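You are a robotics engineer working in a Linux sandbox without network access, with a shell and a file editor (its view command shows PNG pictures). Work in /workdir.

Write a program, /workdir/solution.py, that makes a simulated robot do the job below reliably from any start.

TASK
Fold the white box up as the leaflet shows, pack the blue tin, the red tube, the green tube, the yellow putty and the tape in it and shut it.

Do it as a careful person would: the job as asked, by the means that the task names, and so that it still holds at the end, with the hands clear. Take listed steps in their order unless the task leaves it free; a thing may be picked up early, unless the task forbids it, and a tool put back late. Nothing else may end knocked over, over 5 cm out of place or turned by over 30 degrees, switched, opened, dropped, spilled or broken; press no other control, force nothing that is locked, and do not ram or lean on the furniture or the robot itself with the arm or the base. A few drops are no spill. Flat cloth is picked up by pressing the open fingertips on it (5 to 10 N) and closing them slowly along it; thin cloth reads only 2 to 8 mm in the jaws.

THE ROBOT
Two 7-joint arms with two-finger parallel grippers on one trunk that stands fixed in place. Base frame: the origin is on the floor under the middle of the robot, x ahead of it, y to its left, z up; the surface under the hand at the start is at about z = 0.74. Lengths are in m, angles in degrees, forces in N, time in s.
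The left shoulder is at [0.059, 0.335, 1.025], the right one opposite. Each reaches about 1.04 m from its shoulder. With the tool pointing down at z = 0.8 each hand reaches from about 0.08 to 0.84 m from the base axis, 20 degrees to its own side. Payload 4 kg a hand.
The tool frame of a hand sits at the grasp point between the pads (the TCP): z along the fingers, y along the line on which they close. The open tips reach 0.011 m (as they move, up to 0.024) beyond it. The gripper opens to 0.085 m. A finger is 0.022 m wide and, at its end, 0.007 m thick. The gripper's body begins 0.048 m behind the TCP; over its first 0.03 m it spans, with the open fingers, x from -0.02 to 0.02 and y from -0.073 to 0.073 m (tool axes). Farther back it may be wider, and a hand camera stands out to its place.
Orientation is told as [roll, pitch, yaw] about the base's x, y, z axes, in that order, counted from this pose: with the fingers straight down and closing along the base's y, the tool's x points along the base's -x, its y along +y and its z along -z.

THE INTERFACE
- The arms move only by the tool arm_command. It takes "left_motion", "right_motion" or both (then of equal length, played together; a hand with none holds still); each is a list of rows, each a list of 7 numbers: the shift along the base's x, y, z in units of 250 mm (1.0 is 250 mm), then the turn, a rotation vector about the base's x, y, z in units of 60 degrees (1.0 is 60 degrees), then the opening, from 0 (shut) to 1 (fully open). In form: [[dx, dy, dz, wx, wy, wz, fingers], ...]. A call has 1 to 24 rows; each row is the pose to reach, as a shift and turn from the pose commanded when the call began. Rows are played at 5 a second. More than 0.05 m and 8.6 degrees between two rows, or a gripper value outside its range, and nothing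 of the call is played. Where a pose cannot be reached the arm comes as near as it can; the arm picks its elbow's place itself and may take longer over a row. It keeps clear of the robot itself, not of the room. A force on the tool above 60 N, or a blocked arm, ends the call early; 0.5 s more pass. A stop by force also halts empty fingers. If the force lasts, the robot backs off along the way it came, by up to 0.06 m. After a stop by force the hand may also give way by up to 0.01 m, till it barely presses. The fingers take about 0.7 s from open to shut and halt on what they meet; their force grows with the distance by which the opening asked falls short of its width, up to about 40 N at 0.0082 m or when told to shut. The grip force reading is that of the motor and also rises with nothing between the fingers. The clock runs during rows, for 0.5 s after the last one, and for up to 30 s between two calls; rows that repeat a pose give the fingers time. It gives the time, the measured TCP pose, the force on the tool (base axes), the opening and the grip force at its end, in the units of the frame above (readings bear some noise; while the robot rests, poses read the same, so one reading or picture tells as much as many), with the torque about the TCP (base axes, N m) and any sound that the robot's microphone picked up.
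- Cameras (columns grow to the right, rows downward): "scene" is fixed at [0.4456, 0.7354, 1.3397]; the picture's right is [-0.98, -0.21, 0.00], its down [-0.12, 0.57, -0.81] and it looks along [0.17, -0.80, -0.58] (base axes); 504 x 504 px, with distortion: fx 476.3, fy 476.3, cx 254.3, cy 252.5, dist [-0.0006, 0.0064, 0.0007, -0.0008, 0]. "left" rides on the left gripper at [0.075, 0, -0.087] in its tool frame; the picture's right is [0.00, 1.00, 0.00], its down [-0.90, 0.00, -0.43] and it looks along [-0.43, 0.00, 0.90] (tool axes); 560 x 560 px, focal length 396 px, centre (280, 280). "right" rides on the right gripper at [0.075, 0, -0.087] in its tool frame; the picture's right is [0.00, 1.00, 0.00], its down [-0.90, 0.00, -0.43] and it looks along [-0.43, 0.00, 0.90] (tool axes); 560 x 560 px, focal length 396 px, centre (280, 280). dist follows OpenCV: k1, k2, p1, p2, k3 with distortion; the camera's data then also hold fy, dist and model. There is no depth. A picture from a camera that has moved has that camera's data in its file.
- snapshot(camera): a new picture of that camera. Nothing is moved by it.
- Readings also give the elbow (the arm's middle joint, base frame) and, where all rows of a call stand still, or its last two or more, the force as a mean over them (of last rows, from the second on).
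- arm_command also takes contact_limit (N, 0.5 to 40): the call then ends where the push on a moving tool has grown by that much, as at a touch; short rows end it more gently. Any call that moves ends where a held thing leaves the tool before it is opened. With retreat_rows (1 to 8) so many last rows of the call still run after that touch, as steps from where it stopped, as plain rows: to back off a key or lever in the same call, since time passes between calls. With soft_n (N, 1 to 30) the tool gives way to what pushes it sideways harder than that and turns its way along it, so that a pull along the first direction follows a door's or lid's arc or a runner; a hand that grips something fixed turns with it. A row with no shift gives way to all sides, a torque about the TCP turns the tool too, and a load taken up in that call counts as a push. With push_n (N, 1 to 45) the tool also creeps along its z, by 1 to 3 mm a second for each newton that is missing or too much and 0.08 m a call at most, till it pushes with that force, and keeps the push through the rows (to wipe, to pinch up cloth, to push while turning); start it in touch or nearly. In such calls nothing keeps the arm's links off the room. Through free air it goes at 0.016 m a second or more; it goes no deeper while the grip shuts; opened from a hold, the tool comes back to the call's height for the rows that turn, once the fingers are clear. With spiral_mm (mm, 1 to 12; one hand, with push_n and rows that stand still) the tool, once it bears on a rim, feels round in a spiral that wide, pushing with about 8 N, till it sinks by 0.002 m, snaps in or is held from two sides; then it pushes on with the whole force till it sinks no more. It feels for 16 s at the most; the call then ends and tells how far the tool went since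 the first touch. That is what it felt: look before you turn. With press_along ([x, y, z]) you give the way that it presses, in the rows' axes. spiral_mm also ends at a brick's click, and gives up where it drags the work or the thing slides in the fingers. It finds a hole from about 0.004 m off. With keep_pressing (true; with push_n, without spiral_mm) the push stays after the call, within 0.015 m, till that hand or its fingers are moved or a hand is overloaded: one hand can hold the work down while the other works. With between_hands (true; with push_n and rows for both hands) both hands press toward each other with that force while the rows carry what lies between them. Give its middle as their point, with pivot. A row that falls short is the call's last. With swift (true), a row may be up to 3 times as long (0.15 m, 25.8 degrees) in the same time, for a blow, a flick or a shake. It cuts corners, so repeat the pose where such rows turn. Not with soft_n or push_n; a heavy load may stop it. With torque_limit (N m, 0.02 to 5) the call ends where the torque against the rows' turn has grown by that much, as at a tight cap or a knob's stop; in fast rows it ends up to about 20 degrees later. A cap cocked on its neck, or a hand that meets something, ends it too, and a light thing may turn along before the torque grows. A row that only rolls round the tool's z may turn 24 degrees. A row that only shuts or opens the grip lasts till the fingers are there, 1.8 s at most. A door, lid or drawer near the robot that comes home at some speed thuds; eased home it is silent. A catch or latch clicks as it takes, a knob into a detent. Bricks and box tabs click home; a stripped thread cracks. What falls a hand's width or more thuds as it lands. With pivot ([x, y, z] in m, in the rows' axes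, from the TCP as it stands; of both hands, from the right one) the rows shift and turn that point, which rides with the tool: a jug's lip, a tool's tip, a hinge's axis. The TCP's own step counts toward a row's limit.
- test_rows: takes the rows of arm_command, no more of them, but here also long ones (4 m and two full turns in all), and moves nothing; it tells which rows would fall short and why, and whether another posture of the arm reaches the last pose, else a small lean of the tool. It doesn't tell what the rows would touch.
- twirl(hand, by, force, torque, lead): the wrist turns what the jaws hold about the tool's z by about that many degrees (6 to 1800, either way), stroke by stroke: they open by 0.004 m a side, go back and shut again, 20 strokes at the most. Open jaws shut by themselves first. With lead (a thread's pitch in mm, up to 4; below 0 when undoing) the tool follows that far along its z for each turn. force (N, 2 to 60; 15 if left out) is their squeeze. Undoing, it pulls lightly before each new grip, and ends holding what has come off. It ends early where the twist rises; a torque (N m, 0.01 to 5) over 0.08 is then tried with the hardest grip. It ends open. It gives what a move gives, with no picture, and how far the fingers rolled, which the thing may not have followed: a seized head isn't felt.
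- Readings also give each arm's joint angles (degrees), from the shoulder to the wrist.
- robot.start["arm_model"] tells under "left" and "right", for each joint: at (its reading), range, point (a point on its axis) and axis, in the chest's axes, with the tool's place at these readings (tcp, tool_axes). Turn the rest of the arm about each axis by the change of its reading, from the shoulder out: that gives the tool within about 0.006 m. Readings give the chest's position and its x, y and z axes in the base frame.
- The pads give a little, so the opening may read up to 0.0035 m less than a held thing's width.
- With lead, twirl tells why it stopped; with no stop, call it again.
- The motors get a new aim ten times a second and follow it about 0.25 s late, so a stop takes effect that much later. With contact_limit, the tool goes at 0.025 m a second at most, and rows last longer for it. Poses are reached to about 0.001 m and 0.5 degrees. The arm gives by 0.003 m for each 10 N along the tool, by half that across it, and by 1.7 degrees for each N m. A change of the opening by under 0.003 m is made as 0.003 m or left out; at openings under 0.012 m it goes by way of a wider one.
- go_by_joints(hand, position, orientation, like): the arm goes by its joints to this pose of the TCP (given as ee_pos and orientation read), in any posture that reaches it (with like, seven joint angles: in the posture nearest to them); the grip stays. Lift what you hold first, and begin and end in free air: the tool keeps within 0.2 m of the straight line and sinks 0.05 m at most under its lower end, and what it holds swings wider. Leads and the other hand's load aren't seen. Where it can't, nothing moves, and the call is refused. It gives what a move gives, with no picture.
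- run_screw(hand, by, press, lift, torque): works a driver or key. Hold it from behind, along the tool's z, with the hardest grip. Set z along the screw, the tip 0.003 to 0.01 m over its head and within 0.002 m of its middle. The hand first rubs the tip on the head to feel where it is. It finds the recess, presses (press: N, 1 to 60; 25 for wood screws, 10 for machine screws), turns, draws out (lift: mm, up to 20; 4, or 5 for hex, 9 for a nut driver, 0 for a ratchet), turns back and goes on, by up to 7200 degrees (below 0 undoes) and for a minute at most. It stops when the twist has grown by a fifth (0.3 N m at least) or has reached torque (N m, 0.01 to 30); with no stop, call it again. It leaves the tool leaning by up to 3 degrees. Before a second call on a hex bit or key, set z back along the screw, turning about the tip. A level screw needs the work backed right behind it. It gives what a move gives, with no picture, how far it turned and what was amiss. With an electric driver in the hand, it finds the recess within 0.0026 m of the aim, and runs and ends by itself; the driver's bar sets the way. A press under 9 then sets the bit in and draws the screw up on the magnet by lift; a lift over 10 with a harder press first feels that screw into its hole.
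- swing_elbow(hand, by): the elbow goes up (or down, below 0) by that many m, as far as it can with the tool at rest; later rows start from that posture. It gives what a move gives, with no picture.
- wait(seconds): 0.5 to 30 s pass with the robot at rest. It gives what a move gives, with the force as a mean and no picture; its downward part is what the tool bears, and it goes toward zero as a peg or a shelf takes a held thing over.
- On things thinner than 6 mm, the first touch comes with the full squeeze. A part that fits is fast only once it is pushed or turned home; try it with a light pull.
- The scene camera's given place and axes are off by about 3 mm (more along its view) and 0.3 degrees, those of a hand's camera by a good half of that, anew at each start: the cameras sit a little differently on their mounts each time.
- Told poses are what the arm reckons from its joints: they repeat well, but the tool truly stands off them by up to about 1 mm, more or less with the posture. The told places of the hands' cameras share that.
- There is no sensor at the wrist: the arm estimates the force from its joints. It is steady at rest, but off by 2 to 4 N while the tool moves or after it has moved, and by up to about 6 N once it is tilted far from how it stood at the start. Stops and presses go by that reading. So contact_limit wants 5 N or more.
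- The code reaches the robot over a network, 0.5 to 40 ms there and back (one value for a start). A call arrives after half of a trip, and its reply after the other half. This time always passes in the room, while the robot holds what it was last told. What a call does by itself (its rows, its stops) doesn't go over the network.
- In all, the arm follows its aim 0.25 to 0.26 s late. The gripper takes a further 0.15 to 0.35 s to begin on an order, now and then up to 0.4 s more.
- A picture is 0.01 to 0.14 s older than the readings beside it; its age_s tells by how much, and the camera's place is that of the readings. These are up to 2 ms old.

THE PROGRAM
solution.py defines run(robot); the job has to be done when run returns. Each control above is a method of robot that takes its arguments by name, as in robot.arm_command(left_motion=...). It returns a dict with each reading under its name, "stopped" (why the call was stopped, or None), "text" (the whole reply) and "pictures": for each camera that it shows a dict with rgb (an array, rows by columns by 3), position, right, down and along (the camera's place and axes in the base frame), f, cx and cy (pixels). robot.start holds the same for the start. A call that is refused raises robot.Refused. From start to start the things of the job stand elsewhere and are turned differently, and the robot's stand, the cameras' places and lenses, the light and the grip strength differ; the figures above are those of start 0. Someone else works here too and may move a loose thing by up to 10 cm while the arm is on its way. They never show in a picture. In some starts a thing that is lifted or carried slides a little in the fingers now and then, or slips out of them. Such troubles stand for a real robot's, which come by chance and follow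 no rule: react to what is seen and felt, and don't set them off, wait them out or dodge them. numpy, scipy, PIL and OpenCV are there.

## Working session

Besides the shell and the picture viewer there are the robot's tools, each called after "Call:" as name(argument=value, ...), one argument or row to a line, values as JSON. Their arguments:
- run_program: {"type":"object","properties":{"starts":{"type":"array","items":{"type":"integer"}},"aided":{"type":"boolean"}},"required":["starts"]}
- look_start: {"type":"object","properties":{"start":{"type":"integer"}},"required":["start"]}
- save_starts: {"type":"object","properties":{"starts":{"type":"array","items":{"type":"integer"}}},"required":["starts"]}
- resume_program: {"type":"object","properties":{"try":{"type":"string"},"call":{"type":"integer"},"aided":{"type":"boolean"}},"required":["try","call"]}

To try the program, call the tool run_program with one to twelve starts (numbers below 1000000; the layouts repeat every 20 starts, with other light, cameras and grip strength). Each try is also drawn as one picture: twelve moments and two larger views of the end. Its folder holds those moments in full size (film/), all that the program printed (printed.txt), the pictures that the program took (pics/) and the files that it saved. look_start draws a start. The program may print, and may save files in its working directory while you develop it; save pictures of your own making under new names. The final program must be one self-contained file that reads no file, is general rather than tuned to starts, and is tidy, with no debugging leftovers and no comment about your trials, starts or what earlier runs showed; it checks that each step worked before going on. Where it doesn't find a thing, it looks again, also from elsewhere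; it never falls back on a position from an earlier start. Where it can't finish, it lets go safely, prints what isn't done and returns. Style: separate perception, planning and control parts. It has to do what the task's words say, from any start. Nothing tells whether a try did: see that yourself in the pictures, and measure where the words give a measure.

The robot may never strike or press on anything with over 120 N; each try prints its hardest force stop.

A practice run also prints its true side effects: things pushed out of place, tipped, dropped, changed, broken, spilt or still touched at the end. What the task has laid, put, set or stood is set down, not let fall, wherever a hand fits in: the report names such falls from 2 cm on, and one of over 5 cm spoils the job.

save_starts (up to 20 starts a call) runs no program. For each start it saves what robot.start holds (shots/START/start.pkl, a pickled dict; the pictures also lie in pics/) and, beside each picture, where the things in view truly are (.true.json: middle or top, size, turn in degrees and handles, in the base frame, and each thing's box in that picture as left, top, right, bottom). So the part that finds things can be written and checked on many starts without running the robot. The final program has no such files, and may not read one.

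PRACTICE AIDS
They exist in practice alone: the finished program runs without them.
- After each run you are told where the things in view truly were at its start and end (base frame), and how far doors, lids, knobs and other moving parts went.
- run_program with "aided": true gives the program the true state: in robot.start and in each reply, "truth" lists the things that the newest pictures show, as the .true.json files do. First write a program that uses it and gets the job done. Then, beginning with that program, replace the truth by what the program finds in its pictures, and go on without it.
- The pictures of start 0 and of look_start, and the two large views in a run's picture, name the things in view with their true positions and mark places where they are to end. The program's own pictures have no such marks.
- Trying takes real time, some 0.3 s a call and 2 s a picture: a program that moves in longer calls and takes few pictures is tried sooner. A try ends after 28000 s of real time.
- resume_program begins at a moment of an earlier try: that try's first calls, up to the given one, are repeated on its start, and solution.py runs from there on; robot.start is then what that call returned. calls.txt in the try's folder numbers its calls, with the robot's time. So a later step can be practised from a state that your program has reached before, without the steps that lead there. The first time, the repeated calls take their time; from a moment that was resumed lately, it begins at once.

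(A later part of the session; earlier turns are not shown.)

```bash
cd /workdir && cat src/50_job.py
```

```text
# ======================================================================================
# The job.  It is written for a lid that lies to the robot's right; else it is mirrored.
# ======================================================================================

OVER, OVER_LID, LOOKING = 75.0, 170.0, 260.0
HOLD_FORCE = 24.0


class Bench:
    """What is known of the table, the ways to find it out, and the small moves over it."""

    def __init__(self, robot):
        self.arms = Arms(robot)
        self.eyes = Eyes(self.arms)
        self.box = None
        self.edge = None
        self.ground = None
        self.things = {}

    @property
    def flat_stand(self):
        return Box(self.edge + 92, 15, 180)

    @property
    def tray_stand(self):
        return Box(max(self.edge + 108, 378), 85, 180)

    def lift(self, z=OVER, hands=HANDS):
        aim = self.arms.aim
        low = [hand for hand in hands if aim[hand].z < z - 1]
        if any(aim[hand].z < OVER for hand in low):
            self.arms.move(STEADY, **{hand: reaching(hand, aim[hand].raised(min(z, max(aim[hand].z, OVER))), 712) for hand in low})
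        if low and z > OVER:
            self.arms.move(**{hand: reaching(hand, aim[hand].raised(z)) for hand in low})

    def hover(self, z=OVER, **poses):
        """Up to height z, then across to over the poses.  The elbows are kept up, clear of the joints' ends."""
        self.lift(min(z, OVER_LID), list(poses))
        self.arms.move(**{hand: reaching(hand, pose.raised(z)) for hand, pose in poses.items()})
        for hand in poses:
            self.arms.raise_elbow(hand)

    def lean_over_edge(self, hand, pose, z):
        """Leans a hand toward the robot in stages, with the elbow kept up and so away from the trunk."""
        for share in (0.3, 0.7, 1.0):
            self.hover(z, **{hand: pose._replace(lean_x=pose.lean_x * share)})

    def hold(self, hand, u, v, lean):
        pose = self.box.pose(u, v, 0, AWAY[hand], lean)
        self.hover(**{hand: pose})
        self.arms.press(hand, pose, HOLD_FORCE)

    def regroup(self, station):
        """Takes both arms, whatever their posture, to a station."""
        for hand in HANDS:
            self.arms.untwist(hand, station.pose(hand))

    def views_from(self, station):
        self.hover(station.z, **{hand: station.pose(hand) for hand in HANDS})
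        return self.eyes.views()

    def views_of_box(self, turned=False):
        self.hover(LOOKING, **viewpoints(self.box, turned))
        return self.eyes.views()

    def survey(self):
        """Finds the table's edge, the blank, the things and the free ground, and the cameras' errors."""
        self.regroup(STATIONS[0])
        views = []
        for count, station in enumerate(STATIONS, 1):
            views += self.views_from(station)
            if count < 2:
                continue
            self.box, _, share = fit_box(views, rough_box(views, Box(500, 0, 0), range(0, 360, 5)))
            if share > 0.4 and table_edge(views[2::4] + views[3::4]) and all(find_thing(views, name) for name in THINGS):
                break
        else:
            raise Trouble('the blank, the edge of the table or one of the things is not to be seen')
        if abs(wrapped(self.box.yaw)) < 90:
            self.arms.mirror()
            self.box = Box(self.box.x, -self.box.y, 180 - self.box.yaw)
            views = [view.mirrored() for view in views]
        views += self.views_of_box(turned=True)
        self.regroup(STATIONS[1])
        views += self.views_of_box()
        self.box, self.eyes.mounts, _ = fit_box(views, self.box, HANDS)
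        views = [view.remounted(self.eyes.mounts[view.camera]) for view in views]
        self.edge = table_edge([view for view in views if view.axes[1, 0] < 0])
        self.things = {name: find_thing(views, name) for name in THINGS}
        self.ground = taken_ground(views, self.box, self.things.values())

    def look(self, folds=None):
        """Finds the box anew, with as much of the new folds as it shows, and any loose thing in sight."""
        for station in STATIONS:
            views = self.views_of_box()
            box = find_box(views, self.box, folds or {})
            if box:
                self.box = box
                self.things = {name: find_thing(views, name) or thing for name, thing in self.things.items()}
                return
            self.box = rough_box(views + self.views_from(station), self.box, range(90, 270, 5))
        raise Trouble('the box is not to be seen')

    def search(self, name):
        """Looks for a thing round the box, then all over the table."""
        for station in [None] + STATIONS:
            thing = find_thing(self.views_from(station) if station else self.views_of_box(), name)
            if thing:
                return thing
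        raise Trouble(f'the {name} is not to be seen')


class Carrying(Bench):
    """Picking and placing."""

    @property
    def zone(self):
        return work_zone(self.box, self.flat_stand, self.tray_stand)

    def room_round(self, name):
        """A map of the distance from anything but the thing itself."""
        walls = self.box.footprint([panel for panel in PANELS if self.box.outline(panel)[:, 2].max() > 10])
        return distances(self.ground | mapped(walls + [self.things[other].footprint() for other in THINGS if other != name]))

    def parking_plan(self, name):
        thing, room = self.things[name], self.room_round(name)
        turns = (0, 90, 180, 270) if name == 'yellow putty' else (0, 180)
        return plan_carry(thing, parking_places(thing, room, self.zone, self.edge), turns, True, room, self.box)

    def packing_plan(self, name):
        return plan_packing(self.things[name], self.room_round(name), self.box)

    def look_closely(self, hand, pose, name):
        """Finds a thing from over the pose; if glare or a wall hides part of it, from other sides."""
        pose = pose.opened(FULL_OPENING)
        self.arms.move(**{hand: [reaching(hand, pose.raised(100))] * 2})
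        thing = find_thing([self.eyes.view(hand)], name, self.things[name].z)
        for shift in ([-60, 0, 0], [0, 70, 0], [0, -70, 0]):
            if not thing:
                self.hover(OVER_LID, **{hand: pose.shifted(pose.axes @ shift)})
                thing = find_thing([self.eyes.view(hand)], name, self.things[name].z)
        return thing

    def approach(self, name, planner):
        """Brings a hand over the thing and gives the plan for it as it is seen from there, or None."""
        for _ in range(5):
            carry = planner(name)
            if not carry:
                return None
            hand, pose = carry.grip.hand, carry.grip.pose(carry.thing)
            self.hover(OVER_LID, **{OTHER[hand]: Pose(self.edge + 110, -470 * SIDE[hand], 0, -AWAY[hand], 0, 0, FULL_OPENING)})
            self.hover(OVER_LID, **{hand: pose.opened(FULL_OPENING)})
            thing = self.look_closely(hand, pose, name)
            self.things[name] = thing or self.search(name)
            carry = thing and refined(carry, thing)
            if carry:
                return carry
        raise Trouble(f'the {name} does not stay where it was seen')

    def pick(self, carry):
        arms, hand = self.arms, carry.grip.hand
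        pose, width = carry.grip.pose(carry.thing, carry.gap), carry.grip.width(carry.thing)
        above = [reaching(hand, pose.shifted(-pose.axes[:, 2] * back), 712) for back in (arms.aim[hand].z, 60, 28)]
        arms.move(**{hand: above})
        if arms.feel(hand, pose, 10) > 4:
            raise Trouble(f'the fingers did not get past the {carry.thing.name}')
        arms.jaws(hand, width - 12)
        if abs(arms.width(hand) - width) > 6:
            raise Trouble(f'the {carry.thing.name} is not in the jaws')
        arms.carrying = hand

    def set_down(self, carry):
        arms, hand = self.arms, carry.grip.hand
        width = arms.width(hand)
        path = [pose.opened(arms.aim[hand].opening) for pose in carry_path(carry, self.box)]
        goal = carry.grip.pose(carry.goal).opened(arms.aim[hand].opening)
        arms.move(STEADY, **{hand: path[0]})
        arms.move(25.0, **{hand: path + [goal.shifted(UP * 28)]})
        if arms.width(hand) < width - 5:
            raise Trouble(f'the {carry.thing.name} slipped out')
        short = arms.feel(hand, goal.shifted(-UP * 0.5), 8)
        arms.carrying = None
        arms.jaws(hand, min(arms.width(hand) + 6, FULL_OPENING))
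        self.things[carry.thing.name] = carry.goal._replace(z=carry.goal.z + (short if short > 9 else 0.0))
        self.lift(OVER, [hand])
        return goal

    def carry(self, name, planner):
        """Takes a thing where the planner wants it and looks at it there.  False if there is no plan."""
        carry = self.approach(name, planner)
        if not carry:
            return False
        self.pick(carry)
        goal = self.set_down(carry)
        self.things[name] = self.look_closely(carry.grip.hand, goal, name) or self.search(name)
        return True

    def clear_zone(self):
        """Moves the things out of the way that lie where the box is to be folded."""
        for _ in range(2 * len(THINGS)):
            zone = self.zone
            names = [name for name, thing in self.things.items() if lies_in(thing, zone)]
            if not any(self.carry(name, self.parking_plan) for name in names):
                return

    def pack(self, name):
        for _ in range(3):
            self.carry(name, self.packing_plan)
            if lies_in_box(self.things[name], self.box):
                return
            self.carry(name, self.parking_plan)
        raise Trouble(f'the {name} is not in the box')

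    def check_packing(self):
        self.look()
        for name in THINGS:
            if not lies_in_box(self.things[name], self.box):
                self.pack(name)


class Folding(Carrying):
    """The folds."""

    def slide_to_edge(self):
        """Slides the blank until its near side overhangs the table's edge."""
        stand = self.flat_stand
        for _ in range(9):
            self.clear_zone()
            box = self.box
            goal = Box(stand.x, np.clip(box.y, stand.y - 8, stand.y + 8), stand.yaw)
            if abs(box.y - stand.y) < 22 and all(abs(box.point(0, v)[0] - goal.x) < 7 for v in (-100, 200)):
                return
            stage, plan = plan_slide(box, goal)
            self.hover(**{hand: path[0] for hand, (_, path) in plan.items()})
            for hand, (surface, path) in plan.items():
                self.arms.press(hand, path[0], 8 if surface else 4, surface)
            self.arms.move(STEADY, **{hand: [pose.raised(self.arms.aim[hand].z) for pose in path]
                                      for hand, (_, path) in plan.items()})
            self.arms.move(SLOW, **{hand: self.arms.aim[hand].shifted(stage.way(0 if surface else -4, 0) + UP * 4)
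                                    for hand, (surface, _) in plan.items()})
            self.box = stage
            self.look()
        raise Trouble('the blank does not come to the edge of the table')

    def crease(self, box, hand, name, place, depth, posture, top, dwell, first=0.0, floor=1.5, back=70.0):
        """Pushes a panel round its crease to the top angle, holds it there and lets it come back."""
        arms = self.arms
        posture = box.pose(0, 0, 0, *posture)
        path = fold_path(box, name, place, posture, depth, first, top, floor)
        start = outside(box, name, path[0])
        if floor < 0:
            self.lean_over_edge(hand, start, OVER)
        else:
            self.hover(**{hand: start})
        arms.move(STEADY, **{hand: [start, start] + path + [path[-1]] * 2})
        arms.wait(dwell)
        arms.move(STEADY, **{hand: fold_path(box, name, place, posture, depth, top, back, floor)})
        self.lift(hands=[hand])

    def tip_up(self, holder, hold, lifter, grip, name, angle):
        """Holds a flap down and lifts the rest of the blank by its overhanging edge."""
        box, arms = self.box, self.arms
        posture = box.pose(0, 0, 0, AWAY[lifter], lean_under(box))
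        path = tip_path(box, name, grip, posture, steps(-2, angle, 3))
        start = path[0].shifted(box.way(14, 0))
        self.hover(**{holder: hold, lifter: start._replace(lean_x=0.0)})
        self.lean_over_edge(lifter, start, 45)
        arms.press(holder, hold, HOLD_FORCE)
        arms.move(STEADY, **{lifter: [start, start] + path + [path[-1]] * 2})
        arms.wait(8)
        middle = len(path) // 2
        arms.move(STEADY, **{lifter: path[:middle:-1]})
        eased = np.linspace(arms.aim[holder].z, CARD + 4, middle + 1)
        arms.move(STEADY, **{lifter: path[middle::-1], holder: [arms.aim[holder].raised(z) for z in eased]})
        arms.move(STEADY, **{lifter: start, holder: arms.aim[holder].shifted(UP * 15)})

    def scoop(self, box, hand, name, end, depth, top):
        """Pushes a low edge up and round with the pad of the leaning hand's outer finger.  Gives the path."""
        outward = PANELS[name].outward
        posture = box.pose(0, 0, 0, AWAY[hand], (0, 33 * outward[1]), 44)
        path = fold_path(box, name, PANELS[name].hinge, posture, depth, 0, top, end=end, scoop=True)
        start = path[0].shifted(box.way(*outward) * 12)
        self.hover(**{hand: start})
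        self.arms.move(STEADY, **{hand: [start, start] + path + path[-1:]})
        return path

    # ---- A flat edge gives the fingers no hold: these steps bend four creases so that the edges stand off the table.

    def loosen_wing(self):
        self.slide_to_edge()
        self.hover(left=self.box.pose(130, 45, 0, 180), right=self.box.pose(-10, 225, 0, -180, (-25, 12)))
        self.hold('right', -10, 225, (-25, 12))
        self.crease(self.box, 'left', 'near wing', (77.1, 198), 9, (180, (20, 0)), 62, 5, first=-8, floor=-40, back=10)
        self.hover(left=self.box.pose(130, 45, 0, 180, (15, 0)))

    def loosen_far_side(self):
        self.slide_to_edge()
        self.tip_up('right', self.box.pose(-98, 126, 0, -180, (2, 0), FULL_OPENING), 'left', 45, 'far side', 58)

    def loosen_flap(self):
        self.slide_to_edge()
        self.tip_up('right', self.box.pose(0, 277, 0, -180, (-10, 0)), 'left', 45, 'flap', 55)

    def loosen_inner_wall(self):
        self.slide_to_edge()
        self.tip_up('left', self.box.pose(0, -141, 0, 180, (-10, 0)), 'right', 30, 'inner wall', 58)

    # ---- the leaflet's steps

    def fold_sides(self):
        self.slide_to_edge()
        self.hover(left=self.box.pose(-12, -50, 0, 180, (-22, -12)), right=self.box.pose(130, 120, 0, -180))
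        self.hold('left', -12, -50, (-22, -12))
        self.crease(self.box, 'right', 'near side', (81.2, 10), 10, (-180, lean_under(self.box)), 147, 30, first=-8, floor=-40)
        self.hover(left=self.box.pose(5, -40, 0, 180, (0, -22)), right=self.box.pose(40, 120, 0, -180, (0, 15)))
        self.hold('left', 5, -40, (0, -22))
        self.crease(self.box, 'right', 'far side', (-81.2, 40), 10, (-180, (-6, 18)), 147, 30)

    def sweep_ear(self, hand, name, sign, lean, first=-12, top=145):
        self.crease(self.box, hand, name, (sign * 96, np.sign(lean) * 72.7), 16, (AWAY[hand], (-2, lean)), top, 8, first)

    def fold_ears(self):
        self.hover(left=self.box.pose(5, -40, 0, 180, (0, -22)), right=self.box.pose(-100, 160, 0, -180))
        self.hold('left', 5, -40, (0, -22))
        for side, sign in (('far', -1), ('near', 1)):
            self.sweep_ear('right', side + ' back ear', sign, 5)
        self.hover(left=self.box.pose(0, -120, 0, 180, (-10, -8)), right=self.box.pose(0, 30, 0, -180, (-5, 33)))
        self.hold('right', 0, 30, (-5, 33))
        for side, sign in (('far', -1), ('near', 1)):
            self.sweep_ear('left', side + ' front ear', sign, -3)

    def roll_front(self):
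        """Raises the front wall and bends its top and the inner wall over."""
        box, arms = self.box, self.arms
        self.hover(left=box.pose(0, -180, 0, 180, (0, -33), 44), right=box.pose(0, 30, 0, -180, (-5, 33)))
        self.hold('right', 0, 30, (-5, 33))
        self.scoop(box, 'left', 'front wall', 'inner wall', 14, 40)
        stations = [(30, 40, -33, 40), (60, 45, -33, 30), (80, 50, -30, 24), (80, 70, -25, 20), (82, 95, -20, 0),
                    (84, 120, -10, 0), (84, 140, 0, 0), (84, 155, 5, 0)]
        for pair in zip(stations, stations[1:]):
            arms.move(STEADY, left=roll_path(box, pair, 11))
        arms.wait(5)
        arms.move(STEADY, left=roll_path(box, [stations[-1], (80, 120, -10, 0), (70, 100, -15, 0), (55, 80, -20, 0)], 11))
        self.lift(115, ['left'])

    def tuck_front(self):
        """Pinches the inner wall down against the front wall."""
        box, arms = self.box, self.arms
        rise = [behind_front(box, front) for front in steps(40, 90)]
        start = rise[0].shifted(box.way(0, -16))
        self.hover(115, left=start, right=box.pose(0, 30, 0, -180, (-5, 33)))
        self.hold('right', 0, 30, (-5, 33))
        arms.move(STEADY, left=[start] + rise + rise[-1:])
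        stations = [(92, -8, -33), (110, -14, -20), (130, -20, -5), (160, -22, 0), (178, -22, 0)]
        arms.move(3.0, left=tuck_path(box, stations[:1], 15))
        for pair in zip(stations, stations[1:]):
            path = tuck_path(box, pair, 15)
            arms.move(STEADY, left=path + path[-1:])
        arms.wait(1)
        if arms.width('left') > 13:
            raise Trouble('the inner wall did not go down')
        self.seat_tabs()

    def seat_tabs(self):
        """Presses on the pinched wall's top while the pinch is eased, until its tabs click into their slots."""
        box, arms = self.box, self.arms
        pinch = arms.aim['left'].opened(0)
        loose = pinch.opened(12.5).shifted(box.way(0, 1.5) + UP * 2)
        way = [box.pose(30, 45, 0, -180), box.pose(52, -20, 0, -180, (14, 0)), box.pose(52, -70, 0, -180, (20, -2))]
        try:
            for pose in way:
                self.hover(right=pose)
            arms.heard = ''
            arms.move(SLOW, left=[loose] * 4)
            for z in (38, 37, 36, 35):
                arms.move(3.0, right=[way[-1].raised(z)] * 2)
                arms.move(SLOW, left=[pinch] * 4)
                arms.move(SLOW, left=[loose] * 4)
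                if 'click' in arms.heard:
                    break
        finally:
            self.hover(right=way[1])
            self.hover(right=box.pose(0, 160, 0, -180))
            arms.jaws('left', 70)

    def shift_tray(self):
        """Takes the tray by its front wall to where the hands have room all round the lid."""
        arms, goal = self.arms, self.tray_stand
        self.clear_zone()
        grip = self.box.pose(-42, -72.8, 24, 180, (-22, 0), 25)
        self.hover(left=grip)
        arms.move(STEADY, left=[grip] + [grip.opened(0)] * 3)
        arms.move(STEADY, left=goal.pose(-42, -72.8, 24, 180, (-22, 0), 0))
        arms.jaws('left', 25)
        self.box = Box(goal.x, goal.y, goal.yaw, self.box.folds)
        self.look()
        if np.linalg.norm(self.box.point(0, 200) - goal.point(0, 200)) > 20:
            raise Trouble('the tray did not come along')

    def square_back_ears(self):
        """An ear that has sprung back jams the back wall.  The sides now bear a firmer fold of the ears."""
        for side, sign in (('far', -1), ('near', 1)):
            self.hover(left=self.box.pose(-20 * sign, 10, 0, 180, (-6 * sign, -22)), right=self.box.pose(45 * sign, 130, 0, -180))
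            self.hold('left', -20 * sign, 10, (-6 * sign, -22))
            self.sweep_ear('right', side + ' back ear', sign, 13, 65, 153)

    def fold_back(self):
        self.square_back_ears()
        self.hover(left=self.box.pose(0, 10, 0, 180, (0, -22)), right=self.box.pose(0, 320, 0, -180, (0, 33), 44))
        self.hold('left', 0, 10, (0, -22))
        path = self.scoop(self.box, 'right', 'back wall', 'flap', 18, 103)
        way_back = path[:len(path) // 3:-3]
        self.arms.move(STEADY, right=way_back + [way_back[-1].shifted(self.box.way(0, 40))])
        self.lift(hands=['left'])

    def fold_lid_flaps(self):
        """Presses the lid back down to the table and folds its wings and its flap."""
        box, arms = self.box, self.arms
        hold = box.pose(0, 138, 0, 180, (-3, -24))
        path = [hold.at(box.folded({'back wall': back, 'lid': 0}).point(0, 140, 'lid') + UP * 6) for back in steps(75, 0)]
        self.hover(left=path[0])
        arms.move(STEADY, left=path)
        arms.press('left', hold, HOLD_FORCE)
        box = box.folded({'back wall': 0, 'lid': 0})
        self.crease(box, 'right', 'near wing', (77.1, 210), 9, (-180, (0, 9)), 148, 15)
        self.crease(box, 'right', 'far wing', (-77.1, 225), 9, (-180, (-4, 18)), 143, 15)
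        way = self.scoop(box, 'right', 'flap', 'flap', 10, 105)
        arms.move(STEADY, right=way[:len(way) // 3:-1])
        self.hover(right=box.pose(0, 340, 0, -180, (0, 20)))
        arms.move(STEADY, left=path[::-1] + [box.pose(0, 45, z, 180, (0, 10)) for z in (60, 6)])

    def shut_lid(self):
        box, arms = self.box, self.arms
        stop = against(box, 'front wall', 0, -105, box.pose(0, 0, 0, 270, (0, -35)))
        stations = [(12, 0, 122, 38), (50, 0, 120, 35), (90, 0, 105, 32), (90, 15, 90, 30), (90, 32, 70, 28),
                    (90, 45, 58, 28), (90, 60, 55, 26)]
        path = [behind_lid(box, *row) for row in between(stations, 5)]
        ready = {'left': stop.shifted(box.way(0, -20)), 'right': path[0].shifted(box.way(0, 60))}
        self.hover(OVER_LID, **ready)
        arms.move(**ready)
        arms.move(STEADY, left=stop, right=path[0])
        arms.move(STEADY, right=path)
        arms.move(STEADY, right=[pad_at(path[-1].opened(opening), box.way(0, -1), path[-1].tip)
                                 for opening in steps(0, 68, 5)] + [astride_hinge(box, 61)] * 2)
        start, away = on_flap(box, 64, 36, 22), stop.shifted(box.way(0, -45))
        arms.move(STEADY, left=[away, away.raised(start.z + 10), start.shifted(UP * 10), start])
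        arms.move(STEADY, right=[astride_hinge(box, 65)] * 2)
        arms.move(SLOW, left=[on_flap(box, 65, flap, 22) for flap in (*steps(40, 108), 108)])
        for lid, flap in ((70, 107), (74, 105), (78, 102)):
            arms.move(SLOW, left=[on_flap(box, lid, flap, 22)] * 2, right=[astride_hinge(box, lid)] * 2)
        arms.move(SLOW, left=arms.aim['left'].shifted(box.way(0, -20) + UP * 10))
        for lid in (84, 88, 90):
            arms.move(SLOW, right=[astride_hinge(box, lid)] * 2)
        arms.move(STEADY, right=arms.aim['right'].shifted(box.way(0, 6) + UP * 4))


class Stage(NamedTuple):
    """A step, the angles at which it leaves the creases, how far short they may be, and the folds it hides."""
    title: str
    action: Callable
    folds: dict = {}
    slack: float = 15.0
    hidden: tuple = ()


class Job(Folding):
    """The steps in their order, each one checked and, if need be, done again."""

    def let_go(self):
        """Sets down what a hand holds, and takes the hands off the work."""
        arms, hand = self.arms, self.arms.carrying
        arms.carrying = None
        if hand and arms.width(hand) > arms.aim[hand].opening + 5:
            arms.feel(hand, arms.aim[hand].raised(4), 8)
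        arms.move(SLOW, **{hand: [pose.opened(min(arms.width(hand) + 12, FULL_OPENING))] * 3 for hand, pose in arms.aim.items()})
        for hand in HANDS:
            with suppress(Trouble):
                self.lift(LOOKING, [hand])

    def attempt(self, stage):
        for _ in range(3):
            try:
                stage.action()
                if stage.folds:
                    self.look(stage.folds)
                short = [name for name, angle in stage.folds.items()
                         if self.box.folds[name] < angle - stage.slack and name not in stage.hidden]
                if not short:
                    return
                trouble = Trouble('not folded far enough: ' + ', '.join(short))
            except Trouble as error:
                trouble = error
                self.let_go()
                self.regroup(STATIONS[1])
                self.look(stage.folds)
        raise trouble

    def stages(self):
        sides = ['near side', 'far side']
        front_ears, back_ears = ['near front ear', 'far front ear'], ['near back ear', 'far back ear']
        front = ['front wall', 'wall top', 'inner wall']
        return [
            Stage('bend the near wing', self.loosen_wing, {'near wing': 34}),
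            Stage('bend the far side', self.loosen_far_side, {'far side': 23, 'far wing': 22}),
            Stage('bend the flap', self.loosen_flap, {'flap': 17}, 10),
            Stage('bend the inner wall', self.loosen_inner_wall, {'inner wall': 17}, 10),
            Stage('fold the sides up', self.fold_sides, dict.fromkeys(sides, 86) | dict.fromkeys(front_ears + back_ears, -6)),
            Stage('fold the ears in', self.fold_ears, dict.fromkeys(sides + front_ears + back_ears, 83), 25),
            Stage('raise the front wall', self.roll_front, dict(zip(front, (50, 24, 67))), 20),
            Stage('tuck the front wall in', self.tuck_front, dict.fromkeys(front + sides + front_ears, 90), 10),
            Stage('move the tray', self.shift_tray),
            Stage('fold the back wall', self.fold_back, dict.fromkeys(back_ears, 89) | {'back wall': 35}),
            Stage('fold the wings and the flap', self.fold_lid_flaps, {'back wall': 32, 'near wing': 88, 'far wing': 87, 'flap': 54}),
            *(Stage(f'pack the {name}', partial(self.pack, name)) for name in THINGS),
            Stage('see that all is packed', self.check_packing),
            Stage('shut the lid', self.shut_lid, {'back wall': 88, 'lid': 92, 'flap': 88}, 7, ('flap',)),
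        ]


def run(robot):
    job = Job(robot)
    to_do = job.stages()
    try:
        job.survey()
        while to_do:
            job.attempt(to_do[0])
            del to_do[0]
    except Trouble as trouble:
        print(f'Stopped: {trouble}.  Not done:', ', '.join(stage.title for stage in to_do))
    else:
        print('The box is folded, packed and shut.')
```

```bash
cd /workdir && ls dev && cat dev/build.sh dev/e0.py dev/drop.py dev/harness.py 2>/dev/null; cat dev/sum.py dev/mk.py dev/ed.py
```

```text
build.sh
drop.py
dry.py
drystub.py
e0.py
e1.py
e2.py
e3.py
e4.py
ed.py
harness.py
jl.py
jr.py
kin.py
lib.py
log.sh
logs.sh
mk.py
mont.py
off.py
pt.py
stages.py
sum.py
#!/bin/bash
cd /workdir; cat src/[0-5]*.py dev/harness.py $1 > solution.py; python3 -c "import ast;ast.parse(open('solution.py').read())"


import random as _random
DROPPED = set(); _set0 = Carrying.set_down
def where(job, name):
    t = TRUTH[name]; th = true_thing(job.arms, name); p = job.box.local([th.x, th.y, th.z])
    return '%s at u%.0f v%.0f z%.0f yaw %.0f tilt %s%s' % (name, *p, wrapped(th.yaw - job.box.yaw + 180), t.get('tilt'), ' STALE' if t['stamp'] < CALLS[0] - 3 else '')
def _set_down(self, carry):
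    name = carry.thing.name
    if STEP[0] != 'pack' or name in DROPPED or carry.goal.z == 0: return _set0(self, carry)
    DROPPED.add(name); arms, hand = self.arms, carry.grip.hand; width = arms.width(hand)
    path = [pose.opened(arms.aim[hand].opening) for pose in carry_path(carry, self.box)]
    near = [k for k, p in enumerate(path) if np.abs(self.box.local(p.tip)[:2]).max() < 135]
    k = _random.choice(near); arms.move(STEADY, **{hand: path[0]}); arms.carrying = None
    # the jaws lag by about two rows
    rows = path[:max(k - 1, 1)] + [p.opened(width + 12) for p in path[max(k - 1, 1):k + 3]]
    arms.move(25.0, **{hand: rows}); arms.wait(1); snap(arms, 'scene')
    print('  DROP from', self.box.local(path[k].tip).round(), '->', where(self, name)); raise Trouble('drop')
Carrying.set_down = _set_down
_attempt0 = Job.attempt
def _attempt(self, stage):
    try: _attempt0(self, stage)
    except Trouble as e:
        if not stage.title.startswith('pack'): raise
        print('  GAVE UP', where(self, stage.title[9:]), 'call', CALLS[0])
Job.attempt = _attempt
# ---------------- dev harness
import time as _time
from scipy.spatial import cKDTree
from scipy.optimize import least_squares as _lsq
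np.set_printoptions(precision=1, suppress=True, linewidth=200)
_log = open('log.txt', 'w')
def print(*a, **k):
    _log.write(' '.join(str(x) for x in a) + '\n'); _log.flush()
TRUTH = {}
def _boxpts(x0, x1, y0, y1, s0, s1, d=8):
    g = np.array(np.meshgrid(*[np.linspace(a, b, int(np.ceil((b - a) / d)) + 1) for a, b in ((x0, x1), (y0, y1), (s0, s1))])).reshape(3, -1).T
    on = np.isin(g[:, 0], (x0, x1)) | np.isin(g[:, 1], (y0, y1)) | np.isin(g[:, 2], (s0, s1))
    return g[on]
def _cyl(r, s0, s1): return np.array([(r * np.cos(a), r * np.sin(a), s) for a in np.linspace(0, 6.28, 32) for s in np.arange(s0, s1, 10.)])
_BODY = np.vstack([_cyl(40, 72, 160), _cyl(46, 160, 385), _boxpts(40, 97, -25, 25, 98, 128), _boxpts(-65, 0, -30, 30, 110, 160), _boxpts(0, 85, -45, 45, 166, 215)])
def full_hand(p):
    w = p.opening; sb = tip_setback(w); pts = [_BODY]
    for s, y, x in [(6 + sb, 11.5 + w / 2, 11), (20 + sb, 11.5 + w / 2, 11), (36 + sb, 14 + w / 2, 11), (50 + sb / 2, 33 + w * .45, 14), (62, 41 + w * .37, 20), (75, 49 + w * .28, 20), (88, 56 + w * .2, 20), (100, 63 + w * .1, 20), (112, 60, 20)]:
        pts.append(np.array([(a * x, b * y, s) for a in (-1, 0, 1) for b in (-1, 1, -.8, .8)]))
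    P = np.vstack(pts) * [1, 1, -1]
    return P @ p.axes.T + p.tip
def hand_gap(a, b): return cKDTree(full_hand(a)).query(full_hand(b))[0].min()
_play0 = Arms._play
def dense_fingers(p):
    f = finger_points(p); a = f.reshape(-1, 2, 2, 3)
    return np.vstack([(a[:, 0] * t + a[:, 1] * (1 - t)).reshape(-1, 3) for t in np.linspace(0, 1, 7)]) + p.tip
def descent_check(self, rows):
    if 'white box' not in TRUTH or STEP[0] in ('pack', ''): return
    for h in rows[0]:
        a = self.aim[h]; n = 0
        while n < len(rows) and np.hypot(*(rows[n][h].tip - a.tip)[:2]) < 0.5 and rows[n][h].z <= (rows[n - 1][h].z if n else a.z) + 1e-6: n += 1
        if not n or a.z < 70 or a.z - rows[n - 1][h].z < 25: continue
        e = rows[n - 1][h]; b = true_box(self); F = np.vstack([dense_fingers(e.raised(z)) for z in np.arange(e.z, a.z, 8)]); T = cKDTree(F); best = (99, '')
        for name in PANELS:
            P = panel_points(b, [name], 3.0) if b.outline(name)[:, 2].max() > F[:, 2].min() + 0.5 else np.zeros((0, 3))
            P = P[P[:, 2] > F[:, 2].min() + 0.5]
            if len(P): best = min(best, (T.query(P)[0].min(), name + ('~' if name in b.stale else '')))
        if best[0] < 6.5: print('   ~~ descent %s %s %.1f from %s' % (h[0], b.local(e.tip).round(), *best))
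def _play(self, rows, **options):
    if OPT.get('descents', 1): descent_check(self, rows)
    gaps = [hand_gap(*[r.get(h, self.aim[h]) for h in HANDS]) for r in rows]
    if min(gaps) < 11: print('   ~~ hand gap %.0f at row %d/%d' % (min(gaps), np.argmin(gaps), len(rows)), {h: np.array(p) for h, p in rows[int(np.argmin(gaps))].items()})
    try: return _play0(self, rows, **options)
    finally:
        extra = [l for l in self.reply['text'].split('\n') if not l.startswith(('clock', 'left_', 'right_', 'chest', 'left joints allow', 'right joints allow', 'truth')) and not re.fullmatch(r'stops so far: \d+, the hardest at \d+ N', l) and 'changed by as much' not in l]
        if extra: print('   !!', ' / '.join(extra)[:400])
Arms._play = _play
CALLS = [0]; JLOG = []
import pickle as _pickle
def note(r):
    for t in r.get('truth', []) or []: TRUTH[t['name']] = dict(t, stamp=CALLS[0])
def _tname(n, flip):
    a, b = ('right', 'left') if flip > 0 else ('left', 'right')
    n = n.replace('near', a).replace('far', b).replace(' wing', ' lid wing')
    return 'white box ' + {'flap': 'lid flap'}.get(n, n)
def true_box(arms):
    f = arms.flip; t = TRUTH['white box']
    folds = {n: TRUTH[_tname(n, f[1])]['now'] for n in PANELS if _tname(n, f[1]) in TRUTH}
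    c = np.array(t['centre']) * f * 1000
    yaw = t['yaw'] if f[1] > 0 else 180 - t['yaw']
    b = Box(c[0], c[1], yaw % 360, folds)
    stale = {n for n in folds if TRUTH[_tname(n, f[1])].get('stamp', 0) < CALLS[0] - 5}
    if t['tilt'] < 1:
        def res(q):
            bb = Box(*q, folds); out = [q[0] - c[0], q[1] - c[1], 0.3 * wrapped(q[2] - yaw)]
            for n in folds:
                tt = TRUTH[_tname(n, f[1])]; P = PANELS[n]
                if n in stale or (P.parent != 'base' and P.parent in stale): continue
                d = np.array(tt['pivot']) * f * 1000 - UP * TABLE_Z - bb.point(*P.hinge, P.parent)
                if 'ear' in n or 'wing' in n:
                    ax = np.array(tt['axis']) * f; d = d - ax * (d @ ax)
                out += list(d[:2])
            return out
        b = Box(*_lsq(res, [b.x, b.y, b.yaw], loss='soft_l1').x, folds)
    b.tilt = t['tilt']; b.stale = stale
    return b
def snap(arms, cam):
    arms.robot.snapshot(camera=cam if cam == 'scene' else arms.real(cam))
def _abbr(n): return {'front wall': 'FRONT', 'back wall': 'BACK', 'wall top': 'TOP', 'inner wall': 'INNER'}.get(n) or (''.join(w[0] for w in n.split()).upper() if ' ' in n else n.upper())
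def show(arms, tag=''):
    b = true_box(arms)
    print('%-14s' % tag, ' '.join('%s%s F%s' % (h[0].upper(), b.local(arms.measured(h).tip).round(), (turn(UP, -b.yaw) @ arms.force(h)).round()) for h in HANDS).replace('. ', ' ').replace('.]', ']').replace('  ', ' ').replace('  ', ' '),
          ' '.join('%s=%.0f' % (_abbr(n), a) for n, a in b.folds.items() if abs(a) > 0.9), 'box %.1f %.1f %.1f/%g' % (b.x, b.y, b.yaw, b.tilt), 't=%.0f' % arms.reply['clock'])
    return b
def panel_points(box, names=None, d=5.0):
    out = []
    for n in names or PANELS:
        o = np.array(PANELS[n].outline, np.float32); lo, hi = o.min(0), o.max(0)
        g = [(x, y) for x in np.linspace(lo[0], hi[0], int((hi[0] - lo[0]) / d) + 2) for y in np.linspace(lo[1], hi[1], int((hi[1] - lo[1]) / d) + 2) if cv2.pointPolygonTest(o, (float(x), float(y)), True) > -0.1]
        R, s = box.frame(n); out.append(np.array(g) @ R[:, :2].T + s)
    return np.vstack(out)
def body_gap(pose, box, names=None):
    P = full_hand(pose); P = P[(pose.tip - P) @ pose.axes[:, 2] > 42]
    return cKDTree(panel_points(box, names)).query(P)[0].min()

class Spy:
    """counts calls, notes truth"""
    def __init__(s, robot): s._r = robot; s.start = robot.start; s.Refused = robot.Refused; note(robot.start); s.npic = 0
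    def __getattr__(s, n):
        f = getattr(s._r, n)
        def g(**k):
            r = f(**k); CALLS[0] += 1; note(r)
            if n == 'snapshot': s.npic += 1
            elif 'left_joint angles' in r:
                JLOG.append((CALLS[0], n, STEP[0], r['clock'], r['left_joint angles'], r['right_joint angles'], r['left_ee_pos'], r['right_ee_pos'], r['left_orientation'], r['right_orientation']))
                if len(JLOG) % 10 == 0: _pickle.dump(JLOG, open('jlog.pkl', 'wb'))
            return r
        return g
LOOKS = []; STATES = {}; STEP = ['']; OPT = dict(fix=False, stop=None, verbose=False)
def true_thing(arms, n):
    t = TRUTH[n]; c = np.array(t['centre']) * arms.flip * 1000
    return Thing(n, c[0], c[1], t.get('yaw', 0) * arms.flip[1], c[2] - TABLE_Z)
_view0 = Eyes.view
def _view(self, hand):
    v = _view0(self, hand); v.call = self.arms.robot.npic - 1; return v
Eyes.view = _view
def record(job, kind, views, **k):
    LOOKS.append(dict(kind=kind, step=STEP[0], calls=[v.call for v in views], cameras=[v.camera for v in views], flip=job.arms.flip, table=dict(job.eyes.table), mounts=dict(job.eyes.mounts), truth=copy.deepcopy(TRUTH), **k))
    _pickle.dump(LOOKS, open('looks.pkl', 'wb'))
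def bx(b): return (b.x, b.y, b.yaw, dict(b.folds))
def fmt_folds(b, t, want=()): return ' '.join('%s%s%.0f%s' % (_abbr(n), '~' if n in t.stale else '=', a, '(%.0f)' % b.folds[n] if abs(b.folds[n] - a) > 5 else '') for n, a in t.folds.items() if n in want or abs(b.folds[n] - a) > 8)
_look0 = Bench.look
def _look(self, *a, **k):
    before = self.box; err = None; v0 = self.views_of_box; n = [0]
    def vb(*x): self.views = v0(*x); n[0] += 1; return self.views
    self.views_of_box = vb; self.views = None
    try: out = _look0(self, *a, **k)
    except Trouble as e: err = e
    finally: del self.views_of_box
    if n[0] != 1: print('  LOOKED', n[0], 'times')
    if not n[0]: raise err
    want = a[0] if a and a[0] else {}
    short = {_abbr(m): round(self.box.folds[m]) for m in want if abs(self.box.folds[m] - want[m]) > 0.1}
    if short: print('  SHORT', short)
    if not TRUTH:
        if err: raise err
        print('  look', np.array(bx(self.box)[:3]), 't=%.0f' % self.arms.reply['clock']); record(self, 'box', self.views, want=want, before=bx(before), found=bx(self.box)); return out
    t = true_box(self.arms); b = self.box; d = np.array([b.x - t.x, b.y - t.y, wrapped(b.yaw - t.yaw)])
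    record(self, 'box', self.views, want=want, before=bx(before), found=bx(b), true=bx(t))
    bad = err or np.abs(d).max() > 3
    print('  look%s true %.0f %.0f %.1f/%g err' % (' BAD %s' % err if bad else '', t.x - self.edge, t.y, t.yaw, t.tilt), d, fmt_folds(b, t, want), 't=%.0f' % self.arms.reply['clock'])
    if bad and OPT['fix']: self.box = Box(t.x, t.y, t.yaw, b.folds)
    elif err: raise err
    return None if err else out
Bench.look = _look
def thing_err(job, th):
    if not th: return 'None'
    if th.name not in TRUTH: return '%.0f %.0f %.0f' % th[1:4]
    t = true_thing(job.arms, th.name)
    return '%.0f %.0f %.0f z%.0f err %.1f %.1f %.0f' % (t.x, t.y, t.yaw, t.z, th.x - t.x, th.y - t.y, 0 if th.name == 'tape' else wrapped(th.yaw - t.yaw, 360 if 'tube' in th.name else 180))
_close0 = Carrying.look_closely
def _close(self, hand, pose, name):
    seen = []; v0 = self.eyes.view
    self.eyes.view = lambda h: seen.append(v0(h)) or seen[-1]
    try: th = _close0(self, hand, pose, name)
    finally: del self.eyes.view
    record(self, 'thing', seen, name=name, found=th and tuple(th), box=bx(self.box))
    print('    close', hand, name, thing_err(self, th), 'views %d' % len(seen) if len(seen) > 1 else ''); return th
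Carrying.look_closely = _close
_survey0 = Bench.survey
def _survey(self):
    _survey0(self); b = self.box
    if TRUTH: t = true_box(self.arms); print('  survey flip', self.arms.flip[1], 'box', np.array(bx(t)[:3]), 'err', np.array([b.x - t.x, b.y - t.y, wrapped(b.yaw - t.yaw)]), 'edge %.1f' % self.edge)
    print('   ', ' | '.join(n[:1] + ' ' + thing_err(self, th) for n, th in self.things.items()))
Bench.survey = _survey
def save_state(job):
    STATES[CALLS[0]] = dict(flip=job.arms.flip, aim={h: tuple(p) for h, p in job.arms.aim.items()}, table=job.eyes.table, mounts=job.eyes.mounts, box=job.box and bx(job.box), edge=job.edge,
                            ground=None if job.ground is None else np.packbits(job.ground), things={n: t and tuple(t) for n, t in job.things.items()}, truth=copy.deepcopy(TRUTH))
    _pickle.dump(STATES, open('states.pkl', 'wb'))
def restore(robot, st):
    job = Job(Spy(robot)); a = job.arms; a.flip = st['flip']; a.aim = {h: Pose(*p) for h, p in st['aim'].items()}
    job.eyes.table, job.eyes.mounts, job.box, job.edge = st['table'], st['mounts'], Box(*st['box']), st['edge']
    job.ground = np.unpackbits(st['ground']).reshape(MAP_SIZE[::-1].astype(int)); job.things = {n: Thing(*t) for n, t in st['things'].items()}
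    for n, t in st['truth'].items(): TRUTH.setdefault(n, t)
    return job
class Stop(Exception): pass
def _wrap(cls, n, state=True):
    f = getattr(cls, n)
    def g(self, *a, **k):
        if n == OPT['stop']: raise Stop
        if state: print('==', n, *[x for x in a if isinstance(x, str)], 'call', CALLS[0]); STEP[0] = n; save_state(self)
        try: return f(self, *a, **k)
        except Trouble as e:
            if not getattr(e, 'told', 0) and str(e) != 'drop': e.told = 1; print('  TROUBLE in', n, ':', str(e)[:300], 'call', CALLS[0], '' if n == 'pack' else {h: np.array(p) for h, p in self.arms.aim.items()}); snap(self.arms, 'scene')
            raise
    setattr(cls, n, g)
for _n in 'loosen_wing loosen_far_side loosen_flap loosen_inner_wall fold_sides fold_ears roll_front tuck_front shift_tray fold_back fold_lid_flaps pack check_packing shut_lid'.split(): _wrap(Job, _n)
for _n in 'survey slide_to_edge clear_zone let_go'.split(): _wrap(Job, _n, False)
_pick0 = Carrying.pick
def _pick(self, c):
    print('    carry', c.thing.name, c.grip.hand, 'turn', c.grip.turn, 'lean', np.array(c.grip.lean), 'gap', c.gap, 'to', np.array(c.goal[1:4]), 'call', CALLS[0]); _pick0(self, c); print('    width %.1f' % self.arms.width(c.grip.hand))
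Carrying.pick = _pick
_run0 = run
def run(robot):
    t0 = _time.time()
    try: _run0(Spy(robot))
    except Stop: pass
    _pickle.dump(JLOG, open('jlog.pkl', 'wb'))
    print('== end call', CALLS[0], 'real %.0f cpu %.0f' % (_time.time() - t0, _time.process_time()))
def verbose(job, names=None):
    """logs the truth after every move"""
    a = job.arms; m0 = a.move
    def move(*x, **k):
        m0(*x, **k); b = true_box(a)
        print('   ', ' '.join('%s%s F%s w%.0f' % (h[0].upper(), b.local(a.measured(h).tip).round(1), (turn(UP, -b.yaw) @ a.force(h)).round(), a.width(h)) for h in HANDS).replace('. ', ' ').replace('.]', ']').replace('  ', ' ').replace('  ', ' '),
              ' '.join('%s=%.0f' % (_abbr(n), v) for n, v in b.folds.items() if (n in names if names else abs(v) > 0.9)), 'box %.1f %.1f %.1f/%g' % (b.x, b.y, b.yaw, b.tilt))
    a.move = move
def rest_of(job, first):
    st = job.stages(); k = next(i for i, s in enumerate(st) if first in s.title)
    try:
        for s in st[k:]: job.attempt(s)
    except Trouble as e: print('STOPPED', s.title, e)
    except Stop: pass
    print('== end call', CALLS[0])
FRONT = ['front wall', 'wall top', 'inner wall']
def joints(job, hand='right'):
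    m0 = job.arms.move
    def mv(*a, **k):
        try: m0(*a, **k)
        finally:
            if hand in k: print('      j', np.array(job.arms._reading(hand, 'joint angles')).round(), job.arms._reading(hand, 'elbow') * 1000, job.arms.reply['clock'])
    job.arms.move = mv
"""compact logs of the last run_program call (or of run N)"""
import sys, glob, re
runs = sorted(glob.glob('/workdir/runs/*')); n = sys.argv[1] if len(sys.argv) > 1 else runs[-1].split('/')[-1][:3]
for d in runs:
    if not d.split('/')[-1].startswith(n): continue
    print('########', d.split('/')[-1]); out = ''
    for l in open(d + '/log.txt'):
        l = l.rstrip()
        m = re.match(r'== (.*?) ?call (\d+)(.*)', l)
        if m:
            name = m.group(1).replace('loosen_', 'l_').replace('fold_', '').replace('pack ', '').split()[0]
            out += ('\n' if name in ('sides', 'back', 'blue', 'check_packing') else ' ') + '[%s %s%s]' % (name, m.group(2), m.group(3)); continue
        m = re.match(r'  look true (\S+) (\S+) (\S+) err \[(.*?)\] (.*?) ?t=\d+', l)
        if m:
            e = max(abs(float(x)) for x in m.group(4).split()); step = out[out.rfind('['):]
            folds = m.group(5) if any(k in step for k in ('ears', 'back', 'flaps', 'shut', 'tuck')) else ' '.join(x for x in m.group(5).split() if '(' in x and not re.match(r'[NF][FB]E[=~]-?\d\(-6', x))
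            out += ' ' + ('(%s,%s,%s)' % m.group(1, 2, 3) if 'l_wing' in step or 'shift' in step or 'shut' in step or not m.group(3).endswith('/0') else '.') + (' e[%s]' % ' '.join(m.group(4).split()) if e > 2.3 else '') + (' ' + folds if folds else ''); continue
        if re.match(r'  look \[', l): out += ' .'; continue
        m = re.match(r'    close (\w+) (\w+)( \w+)? (-?\d+ -?\d+ -?\d+)( z\d+ err (\S+) (\S+) (\S+))? ?(.*)', l)
        if m:
            e = max(abs(float(m.group(6))), abs(float(m.group(7))), abs(float(m.group(8))) / 2) if m.group(5) else 0
            out += ' c' + (m.group(5) if e > 2.5 else '') + (m.group(9).replace('views ', 'x')); continue
        m = re.match(r'    carry (\w+)( \w+)? (left|right) turn (\d+) lean \[(.*?)\] gap (\d+) to \[(.*?)\] call (\d+)', l)
        if m:
            lean = [round(float(x)) for x in m.group(5).split()]
            out += ' %s%s' % (m.group(1)[0], m.group(3)[0].upper()) + (str(lean) if any(lean) else '') + ('g' + m.group(6) if m.group(6) != '12' else ''); continue
        if l.startswith('    width') or re.match(r'    b ', l): continue
        if 'held thing left' in l and 'TROUBLE' not in l: out += ' !left' + (' CLICK' if 'click' in l else ''); continue
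        if l.strip().startswith('!! heard'): out += ' ' + l.strip()[10:].upper().replace(', ', '+'); continue
        if l.startswith('  survey'): out += l.strip(); continue
        out += '\n  ' + re.sub(r' +', ' ', l.strip()).replace('array', '').replace(' (the readings are from after the stop)', '').replace('; the commanded pose is now the measured one', '')[:260] + '\n'
    print(re.sub(r'\n+', '\n', out.strip()))
    p = open(d + '/printed.txt').read().strip()
    if p: print(p[-600:])
"""python3 dev/mk.py RUN CALL experiment.py : builds solution.py that resumes with the saved state"""
import sys, glob, pickle, zlib, base64
run = glob.glob('/workdir/runs/%s*' % sys.argv[1])[0]
st = pickle.load(open(glob.glob(run + '/**/states.pkl', recursive=True)[0], 'rb'))[int(sys.argv[2])]
src = ''.join(open(f).read() for f in sorted(glob.glob('/workdir/src/[0-5]*.py'))) + open('/workdir/dev/harness.py').read()
src += '\nimport zlib, base64\nSTATE = _pickle.loads(zlib.decompress(base64.b64decode(%r)))\n' % base64.b64encode(zlib.compress(pickle.dumps(st)))
open('/workdir/solution.py', 'w').write(src + open(sys.argv[3]).read())
print(run.split('/')[-1])
def sub(f,a,b,n=1):
    s=open(f).read(); assert s.count(a)>=1,(f,a); assert n==0 or s.count(a)==n,(f,a,s.count(a)); open(f,'w').write(s.replace(a,b))
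J,P,C,V,G,H,HEAD='src/50_job.py','src/30_planning.py','src/40_control.py','src/20_perception.py','src/10_geometry.py','dev/harness.py','src/00_head.py'
```

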